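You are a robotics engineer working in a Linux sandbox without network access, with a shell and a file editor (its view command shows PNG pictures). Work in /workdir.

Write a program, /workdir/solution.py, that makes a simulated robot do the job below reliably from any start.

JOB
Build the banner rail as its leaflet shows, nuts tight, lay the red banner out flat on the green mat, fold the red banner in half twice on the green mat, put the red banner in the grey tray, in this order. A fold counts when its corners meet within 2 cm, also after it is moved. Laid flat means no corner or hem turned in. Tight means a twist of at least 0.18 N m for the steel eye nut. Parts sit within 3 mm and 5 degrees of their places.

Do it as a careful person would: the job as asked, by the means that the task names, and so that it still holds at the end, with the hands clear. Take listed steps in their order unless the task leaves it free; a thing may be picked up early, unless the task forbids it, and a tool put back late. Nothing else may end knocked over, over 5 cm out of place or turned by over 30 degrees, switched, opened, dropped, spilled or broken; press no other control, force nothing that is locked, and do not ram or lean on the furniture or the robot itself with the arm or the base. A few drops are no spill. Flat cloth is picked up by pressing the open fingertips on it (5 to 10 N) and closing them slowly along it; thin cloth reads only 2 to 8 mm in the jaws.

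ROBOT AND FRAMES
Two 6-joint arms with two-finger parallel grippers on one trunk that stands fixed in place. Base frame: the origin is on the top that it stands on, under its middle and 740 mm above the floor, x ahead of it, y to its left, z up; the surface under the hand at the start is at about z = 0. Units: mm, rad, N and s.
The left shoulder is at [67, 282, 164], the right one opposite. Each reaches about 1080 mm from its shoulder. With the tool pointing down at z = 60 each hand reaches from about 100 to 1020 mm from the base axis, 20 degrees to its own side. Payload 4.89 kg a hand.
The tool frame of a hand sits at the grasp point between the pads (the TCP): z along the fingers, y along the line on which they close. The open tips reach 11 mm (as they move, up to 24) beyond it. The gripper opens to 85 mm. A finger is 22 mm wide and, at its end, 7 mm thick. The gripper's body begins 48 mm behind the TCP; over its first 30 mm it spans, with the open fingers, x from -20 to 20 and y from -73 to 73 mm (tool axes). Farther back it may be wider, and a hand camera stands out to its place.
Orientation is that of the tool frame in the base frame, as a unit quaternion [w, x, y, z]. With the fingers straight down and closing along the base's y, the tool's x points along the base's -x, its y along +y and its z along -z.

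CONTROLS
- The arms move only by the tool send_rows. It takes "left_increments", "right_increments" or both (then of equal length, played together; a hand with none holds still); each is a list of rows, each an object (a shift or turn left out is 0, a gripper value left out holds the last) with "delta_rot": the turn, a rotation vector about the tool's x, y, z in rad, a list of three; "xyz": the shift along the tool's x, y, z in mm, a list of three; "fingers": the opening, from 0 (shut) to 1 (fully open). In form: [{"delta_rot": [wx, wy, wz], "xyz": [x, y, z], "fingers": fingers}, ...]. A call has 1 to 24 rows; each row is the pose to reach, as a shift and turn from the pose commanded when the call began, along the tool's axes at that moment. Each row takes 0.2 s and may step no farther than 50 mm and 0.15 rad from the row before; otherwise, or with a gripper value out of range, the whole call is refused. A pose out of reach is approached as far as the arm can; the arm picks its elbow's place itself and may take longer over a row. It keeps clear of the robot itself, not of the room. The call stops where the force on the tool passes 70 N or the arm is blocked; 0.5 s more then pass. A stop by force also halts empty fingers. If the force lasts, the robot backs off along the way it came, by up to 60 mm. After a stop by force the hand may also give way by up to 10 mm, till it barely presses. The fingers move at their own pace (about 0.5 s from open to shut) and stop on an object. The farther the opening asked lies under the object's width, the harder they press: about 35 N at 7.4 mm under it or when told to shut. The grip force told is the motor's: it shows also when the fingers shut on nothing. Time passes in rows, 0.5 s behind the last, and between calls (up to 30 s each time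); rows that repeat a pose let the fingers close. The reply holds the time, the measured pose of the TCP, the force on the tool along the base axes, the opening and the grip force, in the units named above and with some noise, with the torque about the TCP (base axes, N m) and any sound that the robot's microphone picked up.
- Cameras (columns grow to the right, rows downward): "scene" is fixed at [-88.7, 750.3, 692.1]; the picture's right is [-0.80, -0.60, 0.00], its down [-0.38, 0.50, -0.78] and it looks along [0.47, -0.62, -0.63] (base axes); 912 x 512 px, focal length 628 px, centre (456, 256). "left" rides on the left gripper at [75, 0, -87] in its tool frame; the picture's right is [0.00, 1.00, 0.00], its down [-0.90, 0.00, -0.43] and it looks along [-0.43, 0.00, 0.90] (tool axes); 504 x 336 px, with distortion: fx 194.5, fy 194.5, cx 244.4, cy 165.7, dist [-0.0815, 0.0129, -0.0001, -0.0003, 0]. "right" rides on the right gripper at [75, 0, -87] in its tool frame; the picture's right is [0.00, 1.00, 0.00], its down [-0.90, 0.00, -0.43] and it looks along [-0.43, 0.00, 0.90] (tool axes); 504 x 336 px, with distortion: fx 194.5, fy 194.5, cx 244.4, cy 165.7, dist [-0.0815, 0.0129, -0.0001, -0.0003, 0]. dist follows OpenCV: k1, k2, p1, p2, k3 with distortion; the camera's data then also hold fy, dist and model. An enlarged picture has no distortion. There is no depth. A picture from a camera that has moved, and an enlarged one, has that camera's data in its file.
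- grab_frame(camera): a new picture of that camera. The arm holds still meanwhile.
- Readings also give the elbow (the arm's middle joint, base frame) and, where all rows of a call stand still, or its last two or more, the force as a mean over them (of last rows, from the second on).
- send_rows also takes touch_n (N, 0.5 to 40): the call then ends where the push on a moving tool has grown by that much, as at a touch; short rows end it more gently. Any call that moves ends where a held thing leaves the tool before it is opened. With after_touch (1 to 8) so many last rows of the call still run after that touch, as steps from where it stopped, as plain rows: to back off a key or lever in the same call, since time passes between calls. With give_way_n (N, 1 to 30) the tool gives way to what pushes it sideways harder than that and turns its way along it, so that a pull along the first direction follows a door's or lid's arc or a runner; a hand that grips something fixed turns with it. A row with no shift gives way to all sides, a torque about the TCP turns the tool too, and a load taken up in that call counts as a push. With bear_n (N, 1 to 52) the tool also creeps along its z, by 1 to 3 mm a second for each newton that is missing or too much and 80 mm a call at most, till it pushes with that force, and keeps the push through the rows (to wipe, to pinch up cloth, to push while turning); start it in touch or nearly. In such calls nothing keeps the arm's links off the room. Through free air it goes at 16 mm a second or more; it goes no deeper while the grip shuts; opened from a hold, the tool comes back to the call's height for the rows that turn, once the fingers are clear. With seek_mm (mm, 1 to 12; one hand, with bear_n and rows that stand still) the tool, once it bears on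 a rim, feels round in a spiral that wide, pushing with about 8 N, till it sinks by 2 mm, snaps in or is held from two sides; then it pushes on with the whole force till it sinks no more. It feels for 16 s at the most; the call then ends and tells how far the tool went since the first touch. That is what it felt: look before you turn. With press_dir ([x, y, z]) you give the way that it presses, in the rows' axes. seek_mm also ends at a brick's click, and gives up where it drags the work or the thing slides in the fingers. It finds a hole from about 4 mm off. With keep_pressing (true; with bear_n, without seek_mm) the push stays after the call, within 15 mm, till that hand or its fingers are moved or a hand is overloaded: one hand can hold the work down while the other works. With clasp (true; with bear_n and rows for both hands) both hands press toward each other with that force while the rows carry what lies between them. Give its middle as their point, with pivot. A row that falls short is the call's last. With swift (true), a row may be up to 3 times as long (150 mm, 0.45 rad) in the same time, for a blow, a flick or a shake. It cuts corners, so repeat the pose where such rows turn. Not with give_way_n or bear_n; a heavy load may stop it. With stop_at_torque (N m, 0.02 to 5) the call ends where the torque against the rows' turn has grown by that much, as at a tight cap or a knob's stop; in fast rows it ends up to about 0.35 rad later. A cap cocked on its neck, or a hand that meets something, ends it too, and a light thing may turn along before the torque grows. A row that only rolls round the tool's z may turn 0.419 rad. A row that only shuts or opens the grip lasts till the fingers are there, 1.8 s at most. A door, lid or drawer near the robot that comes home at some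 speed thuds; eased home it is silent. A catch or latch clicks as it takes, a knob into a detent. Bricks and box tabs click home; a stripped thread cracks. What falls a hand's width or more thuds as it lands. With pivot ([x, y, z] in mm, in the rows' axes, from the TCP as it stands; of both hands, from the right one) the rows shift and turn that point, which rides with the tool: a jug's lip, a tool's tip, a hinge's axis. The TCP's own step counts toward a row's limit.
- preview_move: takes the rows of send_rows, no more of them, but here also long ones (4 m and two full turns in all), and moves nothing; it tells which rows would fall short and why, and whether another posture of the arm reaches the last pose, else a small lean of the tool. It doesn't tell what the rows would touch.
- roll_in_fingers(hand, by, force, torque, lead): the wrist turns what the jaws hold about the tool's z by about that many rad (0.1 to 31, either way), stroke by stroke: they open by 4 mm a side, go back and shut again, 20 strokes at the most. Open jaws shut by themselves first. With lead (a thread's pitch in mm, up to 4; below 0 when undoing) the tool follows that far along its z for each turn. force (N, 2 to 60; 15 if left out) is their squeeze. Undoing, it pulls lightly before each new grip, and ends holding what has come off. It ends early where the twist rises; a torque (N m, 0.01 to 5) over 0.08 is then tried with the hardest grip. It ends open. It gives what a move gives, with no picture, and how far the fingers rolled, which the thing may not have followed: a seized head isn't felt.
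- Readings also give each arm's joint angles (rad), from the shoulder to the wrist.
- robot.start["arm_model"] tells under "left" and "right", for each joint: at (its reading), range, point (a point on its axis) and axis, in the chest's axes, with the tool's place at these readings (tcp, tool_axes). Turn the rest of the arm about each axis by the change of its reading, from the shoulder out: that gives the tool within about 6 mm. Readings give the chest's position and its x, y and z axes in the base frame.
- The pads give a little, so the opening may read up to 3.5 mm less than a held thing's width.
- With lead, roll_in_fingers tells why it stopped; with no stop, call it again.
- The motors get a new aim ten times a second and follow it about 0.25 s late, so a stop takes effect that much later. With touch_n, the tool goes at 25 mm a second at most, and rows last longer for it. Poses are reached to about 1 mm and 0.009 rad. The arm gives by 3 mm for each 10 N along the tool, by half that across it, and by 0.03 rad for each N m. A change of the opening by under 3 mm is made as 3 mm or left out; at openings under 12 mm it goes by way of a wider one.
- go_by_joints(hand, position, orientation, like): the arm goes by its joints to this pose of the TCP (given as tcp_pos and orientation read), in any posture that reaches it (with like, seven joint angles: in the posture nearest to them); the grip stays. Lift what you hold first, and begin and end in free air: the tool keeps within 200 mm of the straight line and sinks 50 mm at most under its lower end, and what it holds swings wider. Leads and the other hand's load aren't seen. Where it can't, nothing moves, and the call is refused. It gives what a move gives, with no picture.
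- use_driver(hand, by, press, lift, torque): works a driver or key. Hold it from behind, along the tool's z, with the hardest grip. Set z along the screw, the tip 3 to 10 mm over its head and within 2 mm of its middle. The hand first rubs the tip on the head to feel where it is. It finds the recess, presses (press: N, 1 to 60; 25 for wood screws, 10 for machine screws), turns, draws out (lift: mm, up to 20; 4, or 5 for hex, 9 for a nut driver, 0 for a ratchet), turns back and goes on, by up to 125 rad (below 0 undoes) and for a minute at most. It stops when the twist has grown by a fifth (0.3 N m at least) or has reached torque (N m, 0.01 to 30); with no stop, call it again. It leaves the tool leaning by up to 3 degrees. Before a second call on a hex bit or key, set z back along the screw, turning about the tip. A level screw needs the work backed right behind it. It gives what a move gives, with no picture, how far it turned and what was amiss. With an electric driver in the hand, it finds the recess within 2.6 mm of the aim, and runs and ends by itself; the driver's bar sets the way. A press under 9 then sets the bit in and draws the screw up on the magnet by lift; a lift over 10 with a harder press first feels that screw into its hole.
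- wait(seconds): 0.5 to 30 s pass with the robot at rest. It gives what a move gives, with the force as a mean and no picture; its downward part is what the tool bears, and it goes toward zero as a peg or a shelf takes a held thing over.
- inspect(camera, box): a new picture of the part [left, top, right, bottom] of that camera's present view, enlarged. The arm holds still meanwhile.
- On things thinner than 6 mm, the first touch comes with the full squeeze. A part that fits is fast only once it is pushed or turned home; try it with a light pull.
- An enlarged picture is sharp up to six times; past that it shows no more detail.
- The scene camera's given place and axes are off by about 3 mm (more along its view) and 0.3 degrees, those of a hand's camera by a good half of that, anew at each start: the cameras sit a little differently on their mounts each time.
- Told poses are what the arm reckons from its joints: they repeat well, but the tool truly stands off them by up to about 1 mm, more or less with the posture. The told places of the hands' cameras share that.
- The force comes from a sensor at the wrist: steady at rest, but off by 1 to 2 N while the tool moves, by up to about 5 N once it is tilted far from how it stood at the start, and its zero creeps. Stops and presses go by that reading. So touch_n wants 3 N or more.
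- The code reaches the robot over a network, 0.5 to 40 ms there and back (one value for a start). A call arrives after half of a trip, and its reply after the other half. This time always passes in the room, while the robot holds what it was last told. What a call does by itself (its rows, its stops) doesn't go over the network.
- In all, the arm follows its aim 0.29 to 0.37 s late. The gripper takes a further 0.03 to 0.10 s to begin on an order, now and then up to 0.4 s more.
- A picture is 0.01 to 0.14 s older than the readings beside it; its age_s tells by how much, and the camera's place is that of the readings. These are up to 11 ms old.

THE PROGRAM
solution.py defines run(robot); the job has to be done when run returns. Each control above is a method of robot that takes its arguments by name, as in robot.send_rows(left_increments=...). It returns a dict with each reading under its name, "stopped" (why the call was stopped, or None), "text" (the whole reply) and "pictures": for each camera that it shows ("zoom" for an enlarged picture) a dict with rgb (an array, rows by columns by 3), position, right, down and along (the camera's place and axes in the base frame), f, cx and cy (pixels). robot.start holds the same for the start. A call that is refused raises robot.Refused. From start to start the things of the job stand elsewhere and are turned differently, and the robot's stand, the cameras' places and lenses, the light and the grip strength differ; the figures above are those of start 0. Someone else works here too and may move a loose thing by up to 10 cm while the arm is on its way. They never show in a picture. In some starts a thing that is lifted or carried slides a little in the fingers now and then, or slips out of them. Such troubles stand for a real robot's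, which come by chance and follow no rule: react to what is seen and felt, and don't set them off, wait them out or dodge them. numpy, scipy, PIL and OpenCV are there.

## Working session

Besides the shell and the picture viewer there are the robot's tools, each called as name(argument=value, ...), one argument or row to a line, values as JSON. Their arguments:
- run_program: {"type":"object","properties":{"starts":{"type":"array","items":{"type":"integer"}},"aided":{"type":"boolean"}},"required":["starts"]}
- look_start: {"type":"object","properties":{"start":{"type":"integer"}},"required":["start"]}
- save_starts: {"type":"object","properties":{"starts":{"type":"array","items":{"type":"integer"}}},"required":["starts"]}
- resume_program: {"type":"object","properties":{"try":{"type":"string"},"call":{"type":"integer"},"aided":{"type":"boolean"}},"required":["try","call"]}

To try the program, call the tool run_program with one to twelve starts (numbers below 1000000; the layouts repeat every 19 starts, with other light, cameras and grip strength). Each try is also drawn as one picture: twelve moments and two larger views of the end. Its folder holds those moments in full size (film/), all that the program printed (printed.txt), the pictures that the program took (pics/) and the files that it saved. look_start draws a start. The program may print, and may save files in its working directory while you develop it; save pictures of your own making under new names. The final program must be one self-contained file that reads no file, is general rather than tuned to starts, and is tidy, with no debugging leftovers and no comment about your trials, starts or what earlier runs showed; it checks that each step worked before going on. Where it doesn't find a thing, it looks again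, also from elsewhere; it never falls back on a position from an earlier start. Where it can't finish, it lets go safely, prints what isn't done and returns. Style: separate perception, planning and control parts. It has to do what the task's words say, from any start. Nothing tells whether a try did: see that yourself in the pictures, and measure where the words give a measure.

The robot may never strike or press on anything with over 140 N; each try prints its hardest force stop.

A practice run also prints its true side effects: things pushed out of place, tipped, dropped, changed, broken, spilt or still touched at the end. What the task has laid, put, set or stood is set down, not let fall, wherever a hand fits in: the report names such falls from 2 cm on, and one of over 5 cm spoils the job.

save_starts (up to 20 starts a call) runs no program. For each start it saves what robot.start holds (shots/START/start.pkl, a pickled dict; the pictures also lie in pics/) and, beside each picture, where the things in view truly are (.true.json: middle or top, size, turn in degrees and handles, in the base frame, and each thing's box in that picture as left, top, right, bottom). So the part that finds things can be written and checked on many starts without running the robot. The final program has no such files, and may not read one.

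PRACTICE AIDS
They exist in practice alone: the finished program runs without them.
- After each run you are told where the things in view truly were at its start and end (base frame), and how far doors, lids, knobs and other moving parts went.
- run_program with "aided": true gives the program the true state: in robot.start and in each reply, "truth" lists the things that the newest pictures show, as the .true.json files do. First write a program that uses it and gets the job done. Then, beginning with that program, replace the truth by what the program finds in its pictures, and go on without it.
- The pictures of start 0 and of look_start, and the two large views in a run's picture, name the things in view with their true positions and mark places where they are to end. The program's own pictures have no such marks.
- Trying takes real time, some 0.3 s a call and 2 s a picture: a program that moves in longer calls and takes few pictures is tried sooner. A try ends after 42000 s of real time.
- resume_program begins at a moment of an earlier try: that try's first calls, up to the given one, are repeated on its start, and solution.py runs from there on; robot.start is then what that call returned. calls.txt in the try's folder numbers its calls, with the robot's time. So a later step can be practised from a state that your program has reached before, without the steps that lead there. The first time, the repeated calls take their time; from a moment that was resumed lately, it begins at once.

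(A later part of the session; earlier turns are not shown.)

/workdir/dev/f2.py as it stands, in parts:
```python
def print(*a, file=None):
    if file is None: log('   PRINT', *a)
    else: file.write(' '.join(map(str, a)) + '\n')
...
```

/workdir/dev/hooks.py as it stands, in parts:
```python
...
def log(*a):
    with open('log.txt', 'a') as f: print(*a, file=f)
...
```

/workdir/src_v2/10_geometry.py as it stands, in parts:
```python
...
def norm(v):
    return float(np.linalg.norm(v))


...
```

```bash
cd /workdir
cat > dev/an13.py <<'EOF'
import re,glob,sys,numpy as np
P=lambda s:np.array([[float(v) for v in m.split(',')] for m in re.findall(r'\(([-\d.,]+)\)',s)])
for s in (31,55,89,70,51):
    L=open('runs/030_start%d/log.txt'%s).read().split('\n'); i=[k for k,l in enumerate(L) if '= STOW' in l][0]
    print(s,[l.split(':')[1] for l in L if 'VAR' in l][0],[re.findall(r' w([\d.]+)',l)[-1] for l in L[i:] if 'press<' in l or 'rise<pinch' in l][:2])
    rows=[[x for x in L[:i] if 'C survey' in x][-1]]+[x for x in L[i:] if x.startswith('   C')][:3]
    for k,l in enumerate(rows):
        c=P(l); out=np.array([1.,0]) if k<2 else np.array([0,1.]); q=(c[:,:2]-c[1,:2])@np.array([out,[-out[1],out[0]]]).T
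        print('   ',l.split()[1].ljust(8),*['%s(%3.0f,%3.0f,z%.0f)'%(n,*q[j],c[j,2]) for n,j in(('Tt',3),('Bt',0),('Tb',2))],'S%.0f'%max(np.linalg.norm(a-b) for a in c for b in c))
EOF
python dev/an13.py
```

```text
31 sk0/o3/w76/56,10 ['10.4', '10.4']
    survey   Tt( 10,  5,z8) Bt( 23, 11,z4) Tb( -6, -3,z4) S32
    pinched  Tt( 14,  4,z7) Bt( 29,  8,z4) Tb( -7, -3,z4) S38
    laid     Tt( -5, 20,z10) Bt( 14, 16,z8) Tb( -2, -1,z5) S24
    tray     Tt( -9, 23,z11) Bt( 14, 15,z8) Tb( -2, -1,z5) S26
55 sk20/o7/w76/40,0 ['3.5', '3.1']
    survey   Tt( -8, -7,z11) Bt( -2, -1,z7) Tb(-14, -8,z4) S16
    pinched  Tt(-15, -8,z11) Bt( -1, -1,z7) Tb(-12,-11,z4) S18
    laid     Tt(-17, -1,z13) Bt( -4,  3,z8) Tb( -3,-11,z5) S19
    tray     Tt(-16, -1,z13) Bt( -4,  3,z8) Tb( -3,-11,z5) S18
89 sk50/o3/w76/56,10 ['4.3', '3.6']
    survey   Tt(-12,  0,z10) Bt( 14,  8,z7) Tb( -7, -4,z4) S27
    pinched  Tt( -9,  1,z10) Bt( 15,  9,z7) Tb( -6, -3,z4) S25
    laid     Tt( -7,  7,z10) Bt(  9, 11,z8) Tb(  7, -1,z5) S17
    tray     Tt( -8,  7,z10) Bt(  9, 11,z8) Tb(  6,  0,z5) S18
70 sk35/o7/w76/40,0 ['4.5', '3.9']
    survey   Tt(-32,-20,z7) Bt(  4, -4,z5) Tb(-16, -9,z4) S39
    pinched  Tt(-39,-20,z7) Bt(  2, -3,z5) Tb(-15, -8,z4) S44
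    laid     Tt(-44, -4,z11) Bt(  1, -2,z8) Tb( -1, -6,z5) S45
    tray     Tt(-41,  1,z10) Bt(  1, -2,z8) Tb( -1, -6,z5) S42
51 sk20/o3/w66/80,14 ['4.7', '4.7']
    survey   Tt(-16, 12,z18) Bt(  8,  9,z5) Tb(-30,-16,z4) S45
    pinched  Tt(-15, 13,z18) Bt( 11, 10,z6) Tb(-36,-15,z4) S53
    laid     Tt(-10, 19,z20) Bt( 16, 11,z6) Tb(-12,  1,z5) S31
    tray     Tt(-10, 18,z20) Bt( 16, 13,z6) Tb(-11,  1,z5) S30
```

```bash
cd /workdir && ls && wc -l src/*.py
```

```text
__pycache__
dev
pics
runs
shots
solution.py
src
src_v2
start0
view
   121 src/10_geometry.py
   232 src/20_vision.py
    98 src/22_shapes.py
   141 src/24_find.py
   221 src/30_banner.py
   119 src/40_grasps.py
   230 src/45_pinches.py
   135 src/50_arms.py
   101 src/52_eyes.py
   420 src/60_rail.py
   499 src/70_cloth.py
    32 src/80_run.py
  2349 total
```

```bash
cd /workdir && cat src/70_cloth.py
```

```text
# ======================================================================================
# Control: handling cloth
# ======================================================================================

SURVEY_HALF = vec(200, 340)
LOOKOUTS = ((400, -480), (250, -100), (480, 100))


class Fingers:
    """Looks at the banner, pinches it up, carries it, lets it go and slides it."""

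    def __init__(self, arms, eyes, scene):
        self.arms, self.eyes, self.scene = arms, eyes, scene

    def standby(self, hand):
        return at_height(on_mat(self.scene.mat, 30, SIDE[hand] * 440), 280), tool(ahead_of(self.scene.mat))

    def look_over(self, xy, height=370.0):
        """Takes the right hand high above a place, and the left one out of its way."""
        arms, mat = self.arms, self.scene.mat
        away = xy - ARM_BASE["right"]
        xy = ARM_BASE["right"] + unit(away) * np.clip(norm(away), 290, 750)
        if arms.position("left")[1] < xy[1] + 120 or norm(arms.position("left") - arms.position("right")) < 300:
            aside = aloft("right", at_height(on_mat(mat, -60, -190), 230), ahead_of(mat))
            arms.travel({"left": self.standby("left"), "right": aside}, 140, opening=44)
        arms.travel({"left": self.standby("left"), "right": (at_height(xy, height), tool(ahead_of(mat)))}, 140, opening=44)

    def survey(self):
        """The banner as the right hand sees it from above."""
        mat = self.scene.mat
        self.look_over(on_mat(mat, -20, 0))
        cloth = find_cloth(self.eyes.area("right", mat.xy, SURVEY_HALF), mat, mat.xy, SURVEY_HALF)
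        if cloth and not cloth.cut_off:
            return cloth
        for lookout in (None,) + LOOKOUTS:
            if lookout:
                self.look_over(vec(*lookout))
            cloth = find_cloth(self.eyes.whole("right"), mat, mat.xy, vec(400, 700), 2.5)
            if cloth:
                self.look_over(vec(cloth.centre[0] + 30, min(cloth.centre[1], mat.xy[1] + 120)))
                return find_cloth(self.eyes.area("right", cloth.centre, 290), mat, cloth.centre, 290) or cloth
        raise Failed("the banner is not to be seen")

    def tips(self, hand):
        position, axes = self.arms.aim[hand]
        return position + TIP_REACH * axes[:, 2]

    def holds(self, hand):
        return self.arms.width(hand) > 0.4

    def carry(self, stages, **options):
        """Follows stages with cloth in the hands that they name."""
        self.arms.follow(stages, **options)
        for hand in HANDS:
            goals = [stage[hand][0] for stage in stages if hand in stage]
            if goals and not self.holds(hand):
                raise Mishap(f"the banner slipped out of the {hand} hand")
            if goals:
                self.arms.expect_at(hand, goals[-1], 15.0)

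    def rise(self, hands, height, step=30):
        self.arms.follow([{hand: (self.arms.position(hand) + height * UP,) for hand in hands}], step=step)

    def come_down(self, touches, cloth, thickness):
        """Brings the open fingertips just above the cloth, once it is seen to lie where it lay."""
        over, low = {}, {}
        for touch in touches:
            axes = touch.axes
            contact = at_height(touch.spot, MAT_TOP) - finger_reach(touch.opening) * axes[:, 2]
            back = (thickness + 11 * abs(axes[2, 0])) / -axes[2, 2]
            over[touch.hand], low[touch.hand] = (contact - 80 * axes[:, 2], axes), (contact - back * axes[:, 2],)
        idle = other(touches[0].hand)
        if idle not in over and self.arms.width(idle) > 20:
            over[idle] = self.standby(idle)
        self.arms.travel(over, 130, opening=touches[0].opening)
        if cloth:
            self.expect_unmoved(touches[-1], cloth, 1.5 * thickness)
        self.arms.follow([low], step=30)

    def expect_unmoved(self, touch, cloth, slack):
        """Compares what a hand sees round its spot with the cloth as it was seen before."""
        near = find_cloth(self.eyes.area(touch.hand, touch.spot, 100), self.scene.mat, touch.spot, 100, 2.0)
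        if near:
            depths = cloth.depth(near.plan.xy[near.plan.seen])
            if np.mean(np.where(near.mask[near.plan.seen], depths < -slack, depths > slack)) < 0.06:
                return
        raise Mishap("the banner is no longer where it was seen")

    def press(self, strokes, force, gap):
        """Presses on the cloth, gap below the fingertips, and runs {hand: [(level shift, opening)]} on it."""
        tracks = {}
        for hand, stroke in strokes.items():
            position, axes = self.arms.aim[hand]
            tracks[hand] = [(position, axes, None)] * (3 + math.ceil(gap / 3)) + [
                (position + at_height(shift, 0), axes, opening) for shift, opening in stroke]
        self.arms.play(tracks, bear_n=force)

    def pinch(self, pinches, cloth, thickness, least=0.4):
        """Pinches the cloth up a little; puts it back and says so if a hand has nothing, or the last too little."""
        self.come_down(pinches, cloth, thickness)
        count, strokes = max(3, round(pinches[0].opening / 15)), {}
        for pinch in pinches:
            shares = [0] * (pinch.lead > 0) + [k / count for k in range(1, count + 1)] + [1]
            strokes[pinch.hand] = [(pinch.inward * (pinch.lead + share * pinch.drift * pinch.opening / 2),
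                                    pinch.opening * (1 - share)) for share in shares]
        self.press(strokes, 7.0, thickness)
        self.rise(strokes, 25, 13)
        caught = all(map(self.holds, strokes)) and self.arms.width(pinches[-1].hand) > least
        if not caught:
            self.rise(strokes, -20, 20)
            self.unpinch(pinches)
        return caught

    def unpinch(self, pinches, extra=0.0):
        """Sets the fingertips down and spreads the ridge between them, the outer one going further by extra."""
        self.press({pinch.hand: [(-pinch.inward * share * (pinch.drift * pinch.opening / 2 + extra), pinch.opening * share)
                                 for share in (1 / 3, 2 / 3, 1, 1)] for pinch in pinches}, 5.0, 6.0)
        self.rise([pinch.hand for pinch in pinches], 60)

    def draw_off(self, stage):
        """Eases the jaws and takes them off the cloth by way of a stage, which lays the held ridge down."""
        self.arms.follow([{hand: (None, None, 18) for hand in stage}, stage,
                          {hand: (position + 50 * UP,) for hand, (position, _) in stage.items()}], step=25)

    def slide(self, slides, cloth=None):
        """Presses on the banner and moves it over the mat."""
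        self.come_down(slides, cloth, 6.0)
        count = int(np.clip(math.ceil(max(norm(slide.shift) for slide in slides) / 12), 2, 18))
        self.press({slide.hand: [(slide.shift * k / count, None) for k in range(1, count + 1)] for slide in slides}, 8.0, 6.0)
        self.rise([slide.hand for slide in slides], 40)

    def recover(self):
        """After a mishap: lays what is still held on the mat, and draws the hands up and out."""
        arms, mat = self.arms, self.scene.mat
        holding = [hand for hand in HANDS if 0.4 < arms.width(hand) < 16]
        if holding:
            spread = 130 if len(holding) > 1 else 190
            yaws = {hand: split_yaw(arms.aim[hand][1])[0] for hand in holding}
            lift = {hand: aloft(hand, at_height(self.tips(hand), max(self.tips(hand)[2], 110)), yaws[hand]) for hand in holding}
            over, down = ({hand: aloft(hand, at_height(on_mat(mat, 30, SIDE[hand] * spread), height), yaws[hand])
                           for hand in holding} for height in (110, 22))
            arms.follow([lift, over, down], step=40)
        arms.follow([{hand: (None, None, 44) for hand in HANDS}])
        clear = {}
        for hand in HANDS:
            position = arms.position(hand)
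            away = position[:2] - ARM_BASE[hand]
            clear[hand] = (at_height(ARM_BASE[hand] + unit(away) * max(norm(away), 270), max(position[2], 130)),)
        arms.follow([clear])


class Spreader:
    """Opens the banner.

    Hung from one corner it trails the opposite one. Laid by these two it shows a third, which has a
    long hem in common with the first; laid by that hem it opens. What is left is slid out.
    """

    def __init__(self, arms, eyes, scene, fingers):
        self.arms, self.eyes, self.scene, self.fingers = arms, eyes, scene, fingers
        self.misses, self.hem_lays, self.held_side, self.slides = 0, 0, 0.0, 0
        self.pulled_side = self.bunch = None

    def improve(self, sheet):
        """Takes one step toward a flat banner."""
        if not (self.smooth(sheet) or self.by_hem(sheet.cloth)):
            self.by_corners(sheet.cloth)

    def smooth(self, sheet):
        """Opens a corner that is turned under, or pulls out slack; tells whether the banner was fit for it."""
        if self.slides >= 6 or not sheet.is_open():
            return False
        self.slides += 1
        if max(sheet.gaps) >= EAR_GAP and self.slides % 3:
            slides = scrape_slides(sheet, int(np.argmax(sheet.gaps)), self.scene)
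            if slides:
                self.fingers.slide(slides[:1], sheet.cloth)
                self.fingers.slide(slides[1:])
                return True
        self.pulled_side, slides = stretch_slides(sheet, self.scene, self.pulled_side)
        if slides:
            self.fingers.slide(slides, sheet.cloth)
        return bool(slides)

    def pinch(self, pinches, cloth, thickness):
        caught = self.fingers.pinch(pinches, cloth, thickness)
        self.misses = 0 if caught else self.misses + 1
        if not caught:
            raise Mishap("the fingers did not get the banner")

    def by_hem(self, cloth):
        """Lays the banner by the ends of a long hem; tells whether it had one worth taking."""
        if self.misses > 1 or self.hem_lays >= (3 if cloth.area > 0.85 * BANNER_SIZE.prod() else 1):
            return False
        for a, b, side in sorted(long_hems(cloth, self.scene.mat), key=lambda hem: (2 * self.held_side + 1) * hem[2]):
            pinches = [leg_pinch(hand, cloth, tip, [leg_toward(tip, partner.xy, 0.9)], self.scene, 6 * self.misses)
                       for hand, tip, partner in (("left", a, b), ("right", b, a))]
            if all(pinches) and (side != self.held_side or cloth.area > 0.9 * BANNER_SIZE.prod()):
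                self.pinch(pinches, cloth, 7)
                self.hem_lays += 1
                self.lay_by_hem(pinches, side)
                return True
        return False

    def by_corners(self, cloth):
        """Hangs the banner from its likeliest corner, lays it by a diagonal and, if it can, goes on to a hem."""
        first, front = self.take_first_corner(cloth)
        self.hem_lays, self.held_side, self.bunch = 0, 0.0, None
        self.draw_out(first, cloth.centre)
        second = self.take_opposite_corner()
        if second is None:
            self.bunch = self.fingers.tips("right")[:2]
            return self.let_go_of(first)
        self.lay([second, first], 1, 215, (-150, 120), 440, 0)
        self.fingers.unpinch([second], 20)
        third = self.take_next_corner(first, front)
        if third is None:
            return self.fingers.unpinch([first], 20)
        self.lay_by_hem([third, first], -1)

    def take_first_corner(self, cloth):
        """Returns the right hand's pinch and the face that it holds."""
        options = corner_pinches(cloth, self.scene, self.bunch)[:2]
        if self.misses >= len(options):
            options += filter(lambda option: option[0], [(heap_pinch("right", cloth, self.scene), None)])
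        if not options:
            return self.fetch_back(cloth)
        pinch, front = options[self.misses % len(options)]
        self.pinch([pinch], cloth, 14)
        return pinch, front

    def fetch_back(self, cloth):
        """Has the left hand take a banner that lies beyond the right one's reach; it is then laid on the mat."""
        pinch = heap_pinch("left", cloth, self.scene)
        if pinch is None:
            raise Failed("the banner lies out of reach")
        self.pinch([pinch], cloth, 14)
        raise Mishap("the banner lay beyond the right hand's reach")

    def draw_out(self, pinch, middle):
        """Lifts the banner until it hangs free, and draws it along the mat as it comes down."""
        mat = self.scene.mat
        change, top = pinch.turn_to_partner(mat), on_mat(mat, 0, 220)
        stages = [{"right": aloft("right", at_height(xy, height), pinch.yaw - change * share)}
                  for xy, height, share in ((middle, 200, 2 / 3), ((middle + top) / 2, 400, 1 / 3), (top, 490, 0))]
        self.fingers.carry(stages[:2] + [{**stages[2], "rows": 5}, {"rows": 3}], step=60, swing=0.3)
        self.fingers.carry([{"right": aloft("right", at_height(on_mat(mat, 0, left), height), pinch.yaw)}
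                            for left, height in ((195, 470), (-30, 270), (-240, 75))], step=45)

    def let_go_of(self, pinch):
        self.arms.follow([{"right": aloft("right", at_height(self.fingers.tips("right"), 18), pinch.yaw)},
                          {"right": (None, None, 44), "rows": 2}], step=30)

    def look_from_left(self, middle, half):
        mat = self.scene.mat
        self.arms.travel({"left": (at_height(on_mat(mat, -25, 120), 310), tool(ahead_of(mat)))}, 200, opening=44)
        if not self.fingers.holds("right"):
            raise Mishap("the banner slipped out of the right hand")
        return find_cloth(self.eyes.area("left", middle, half), mat, middle, half)

    def take_opposite_corner(self):
        """Pinches the trailing end with the left hand."""
        held = self.fingers.tips("right")
        for attempt in range(3):
            cloth = self.look_from_left(on_mat(self.scene.mat, 0, 110), vec(170, 230))
            tips = [tip for tip in (cloth.tips() if cloth else []) if norm(tip.xy - held[:2]) > 270]
            if not tips:
                return None
            tip = max(tips, key=lambda tip: norm(tip.xy - held[:2]) + 12 * cornerness(tip))
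            toward = unit(held[:2] - tip.xy)
            legs = sorted(tip.legs, key=lambda leg: -min(leg.length, 80) - 20 * leg.along @ toward)
            pinch = leg_pinch("left", cloth, tip, legs, self.scene, 6 * attempt)
            if pinch and self.fingers.pinch([pinch], cloth, 9):
                pinch.pull_along(toward)
                return pinch
        return None

    def take_next_corner(self, first, front):
        """Pinches, with the left hand, a corner on top that has a long hem in common with the right hand's."""
        mat, held = self.scene.mat, self.fingers.tips("right")[:2]
        for attempt in range(2):
            cloth = self.look_from_left(on_mat(mat, -10, 40), vec(190, 260))
            tips = [tip for tip in (cloth.tips() if cloth else []) if 330 < norm(tip.xy - held) < 445
                    and (held - tip.xy) @ direction(ahead_of(mat)) > 100 and leg_toward(tip, held, 0.85)]
            tip = max(tips, key=cornerness, default=None)
            if tip is None or cornerness(tip) < 0 or tip.front != front:
                return None
            pinch = leg_pinch("left", cloth, tip, [leg_toward(tip, held, 0.85)], self.scene, 6 * attempt)
            if pinch and self.fingers.pinch([pinch], cloth, 7):
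                first.slant = math.pi / 2 * round(first.slant / (math.pi / 2) + 0.5)
                return pinch
        return None

    def lay_by_hem(self, pinches, side):
        self.held_side, self.slides = side, 0
        self.lay(pinches, side, 250, (-165, 140) if side > 0 else (185, -108), 375, 45)
        self.fingers.unpinch(pinches, 20)

    def abreast(self, pinches, ahead, left, gap, height):
        """A stage with both hands side by side over the mat."""
        spots = {hand: on_mat(self.scene.mat, ahead, left + SIDE[hand] * gap / 2) for hand in HANDS}
        return {pinch.hand: aloft(pinch.hand, at_height(spots[pinch.hand], height), pinch.yaw) for pinch in pinches}

    def tauten(self, stage_for, gap, longest):
        """Widens the gap between the hands until the cloth pulls; returns the gap."""
        arms, way = self.arms, at_height(self.scene.mat.basis[0], 0)
        slack = arms.force("right") - arms.force("left")
        while gap < longest:
            pull = (arms.force("right") - arms.force("left") - slack) @ way / 2
            if pull > 0.9:
                return gap - min(10.0, 2 * pull)
            gap = min(longest, gap + (20 if pull < 0.4 else 10))
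            self.fingers.carry([stage_for(gap), {}, {}])
        return gap

    def lay(self, pinches, way, depth, course, longest, left):
        """Lifts the banner by two pinches until it hangs by depth, and draws it over the mat as it comes down."""
        mat, (start, end) = self.scene.mat, course
        tips = {hand: self.fingers.tips(hand) for hand in HANDS}
        gap = min(longest, norm(tips["left"] - tips["right"]))
        changes = {pinch.hand: pinch.turn_to_partner(mat) for pinch in pinches}
        stages = []
        for share, height in ((0.3, 0.5 * depth), (0.65, 0.9 * depth), (1.0, depth + 45)):
            stages.append({})
            for pinch in pinches:
                goal = on_mat(mat, start, left + SIDE[pinch.hand] * gap / 2)
                xy = goal + (1 - share) * (tips[pinch.hand][:2] - goal)
                yaw = pinch.yaw - (1 - share) * changes[pinch.hand]
                stages[-1][pinch.hand] = aloft(pinch.hand, at_height(xy, height), yaw)
        self.fingers.carry(stages + [{"rows": 3}], step=45)
        gap = self.tauten(lambda gap: self.abreast(pinches, start, left, gap, depth + 45), gap, longest)
        stages = [self.abreast(pinches, start + way * ahead, left, gap - 8 * (height < 50), height)
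                  for ahead, height in descent(depth, abs(end - start))]
        last = {"rows": 2}
        for pinch in pinches:
            spot = on_mat(mat, end, left + SIDE[pinch.hand] * (gap / 2 - 20))
            axes = stance(pinch.hand, [spot, spot - pinch.inward * 42], pinch.yaw, pinch.opening, self.scene)
            axes = aloft(pinch.hand, at_height(spot, 0), pinch.yaw)[1] if axes is None else axes
            last[pinch.hand] = by_tips(at_height(spot, MAT_TOP + 7 + 11 * abs(axes[2, 0])), axes)
        self.fingers.carry(stages + [last], step=42)


class Folder:
    """Folds the banner by lifting it at the line of the fold and drawing it down over the mat."""

    FOLD_OPENING, SKEW, OFFSET = 76, 0, 4

    def __init__(self, arms, scene, fingers):
        self.arms, self.scene, self.fingers = arms, scene, fingers
        self.misses = 0

    def held_at(self, pinches, middle, height, way, tilt):
        """A stage with the held line square to the way, and the hands leaning that way by tilt."""
        line = pinches[0].spot - pinches[1].spot
        turned, stage = wrap(heading(across(way)) - heading(line), math.pi), {}
        for pinch in pinches:
            spot = middle + direction(heading(line) + turned) * SIDE[pinch.hand] * norm(line) / 2
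            axes = leaned(turn(UP * turned) @ pinch.axes, heading(way), tilt)
            stage[pinch.hand] = in_reach(pinch.hand, at_height(spot, height), axes)
        return stage

    def take(self, pinches, cloth, thickness, least):
        caught = self.fingers.pinch(pinches, cloth, thickness, least if self.misses < 2 else 0.4)
        self.misses = 0 if caught else self.misses + 1
        if not caught:
            raise Mishap("the fingers did not get all layers of the banner")

    def drape(self, pinches, way, depth, start, end):
        """Lets the banner hang from the held line, and draws it along from start to end as it comes down."""
        stages = [{pinch.hand: (self.arms.aim[pinch.hand][0] + UP * 0.5 * depth,) for pinch in pinches},
                  self.held_at(pinches, start, depth + 24, way, 0.3)]
        stages += [self.held_at(pinches, start + unit(end - start) * ahead, height, way, tilt)
                   for (ahead, height), tilt in zip(descent(depth, norm(end - start)), (0.35, 0.35, 0.35, 0.6))]
        self.fingers.carry(stages + [self.held_at(pinches, end, 12, way, 0.6)], step=30)
        self.fingers.draw_off(self.held_at(pinches, end + 35 * way, 28, way, 0.6))

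    def first_fold(self, sheet):
        """Halves the long sides; tells whether the line of the fold was in reach."""
        mat, (far_left, near_left, near_right, far_right) = self.scene.mat, sheet.corners
        ends = [(far_left + far_right) / 2, (near_left + near_right) / 2]
        pinches = fold_pinches(ends, (10, 10), (0.1, -0.1), 50, self.scene)
        if pinches:
            self.take(pinches, sheet.cloth, 6, 0.4)
            self.drape(pinches, mat.basis[0], 200, on_mat(mat, 5 - self.SKEW / 2, -115), on_mat(mat, 5 + self.SKEW / 2, 160))
        return bool(pinches)

    def second_fold(self, sheet):
        """Halves it the other way; the hems land beyond the mat, whose edge opens any that turn under."""
        mat, (far_left, near_left, near_right, far_right) = self.scene.mat, sheet.corners
        ends = [(far_left + near_left) / 2, (far_right + near_right) / 2 + self.OFFSET * unit(far_right - near_right)]
        pinches = fold_pinches(ends, (20, 22 + 5 * self.misses), (-0.2, -0.2), self.FOLD_OPENING, self.scene)
        if pinches:
            self.take(pinches, sheet.cloth, 10, 3.1)
            self.drape(pinches, -direction(ahead_of(mat)), 120, on_mat(mat, 225, -55), on_mat(mat, 5, -55))
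        return bool(pinches)


class Stower:
    """Draws the folded banner by its last fold over the tray's rim and lays it down inside."""

    GRIP = (56, 10)

    def __init__(self, arms, eyes, scene, fingers):
        self.arms, self.eyes, self.scene, self.fingers = arms, eyes, scene, fingers

    def find_tray(self):
        scene = self.scene
        for guess in [scene.tray or beside(scene.mat)] + [Box(xy, ahead_of(scene.mat), TRAY_SIZE) for xy in LOOKOUTS]:
            self.fingers.look_over(guess.xy + (40, 0), 340)
            scene.tray = find_tray(self.eyes.whole("right"), guess, vec(240, 200))
            if scene.tray:
                return
        raise Failed("the grey tray was not found")

    def stow(self, sheet):
        """Tells whether the folded banner was in reach."""
        fingers, scene = self.fingers, self.scene
        self.find_tray()
        pinch = spine_pinch(sheet, scene, *self.GRIP)
        if pinch is None:
            return False
        if not fingers.pinch([pinch], sheet.cloth, 14):
            raise Mishap("the fingers did not get the folded banner")

        def held_at(xy, height, share=1.0):
            yaw = pinch.yaw + share * wrap(heading(scene.tray.basis[1]) - heading(pinch.inward))
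            return {"right": aloft("right", at_height(xy, height), yaw)}

        here, before = fingers.tips("right")[:2], scene.tray.point(0, TRAY_SIZE[1] / 2 + 55)
        if scene.tray.outside(here) > 110:
            aside = here + across(-pinch.inward) * 70 * (pinch.inward @ scene.tray.basis[1] < 0.7) - pinch.inward * 15
            fingers.carry([held_at(aside, 40, 0.35), held_at((aside + before) / 2, 48, 0.8), held_at(before, 62)], step=30)
        else:
            fingers.carry([held_at(here, 62)], step=30)
        scene.tray = find_tray(self.eyes.whole("right"), scene.tray, 120) or scene.tray
        course = [(side, height) for side, height in ((166, 62), (100, 70), (30, 55), (-45, 22), (-45, 16))
                  if side <= scene.tray.local(fingers.tips("right"))[1] + 20 or side < 0]
        fingers.carry([held_at(scene.tray.point(0, side), height) for side, height in course], step=25)
        fingers.draw_off(held_at(scene.tray.point(0, -65), 34))
        return True

    def survey(self):
        """The banner in the tray, or None if it is not seen there."""
        tray = self.scene.tray
        self.fingers.look_over(tray.xy + (50, 0), 300)
        view = self.eyes.area("right", tray.xy, 200)
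        tray = self.scene.tray = find_tray(view, tray, 60) or tray
        cloth = find_cloth(view, self.scene.mat, tray.xy, 200, z=TRAY_FLOOR + 5)
        return cloth if cloth and not cloth.cut_off else None


class BannerJob:
    """Looks at the banner again and again, and does what its state calls for."""

    LEFT_TO_DO = ("laying the banner flat", "folding it", "folding it", "putting it in the tray")

    def __init__(self, arms, eyes, scene):
        self.scene, self.fingers = scene, Fingers(arms, eyes, scene)
        self.spreader = Spreader(arms, eyes, scene, self.fingers)
        self.folder = Folder(arms, scene, self.fingers)
        self.stower = Stower(arms, eyes, scene, self.fingers)
        self.stage = 0  # seen so far, in this order: 1 flat, 2 halved, 3 quartered

    def do(self):
        for _ in range(45):
            try:
                if self.step():
                    return
            except Mishap as mishap:
                print("trying again:", mishap)
                self.fingers.recover()
        raise Failed(self.LEFT_TO_DO[self.stage] + " did not succeed")

    def step(self):
        """Tells whether the banner lies folded in the tray afterwards."""
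        mat = self.scene.mat
        sheet = Sheet(self.fingers.survey(), mat)
        on_the_mat = sheet.lies_on(mat, 8)
        if sheet.is_quartered() and (self.stage == 3 or self.stage == 2 and on_the_mat):
            self.stage = 3
            if self.stower.stow(sheet):
                return self.is_stowed()
        elif sheet.is_halved() and (self.stage == 2 or self.stage == 1 and on_the_mat):
            self.stage = 2
            if self.folder.second_fold(sheet):
                return False
        elif sheet.is_flat() and on_the_mat:
            self.stage = 1
            if self.folder.first_fold(sheet):
                return False
        self.stage = 0
        self.spreader.improve(sheet)
        return False

    def is_stowed(self):
        cloth = self.stower.survey()
        sheet = cloth and Sheet(cloth, self.scene.tray)
        return bool(sheet) and sheet.is_quartered() and sheet.lies_on(self.scene.tray, 0)
```

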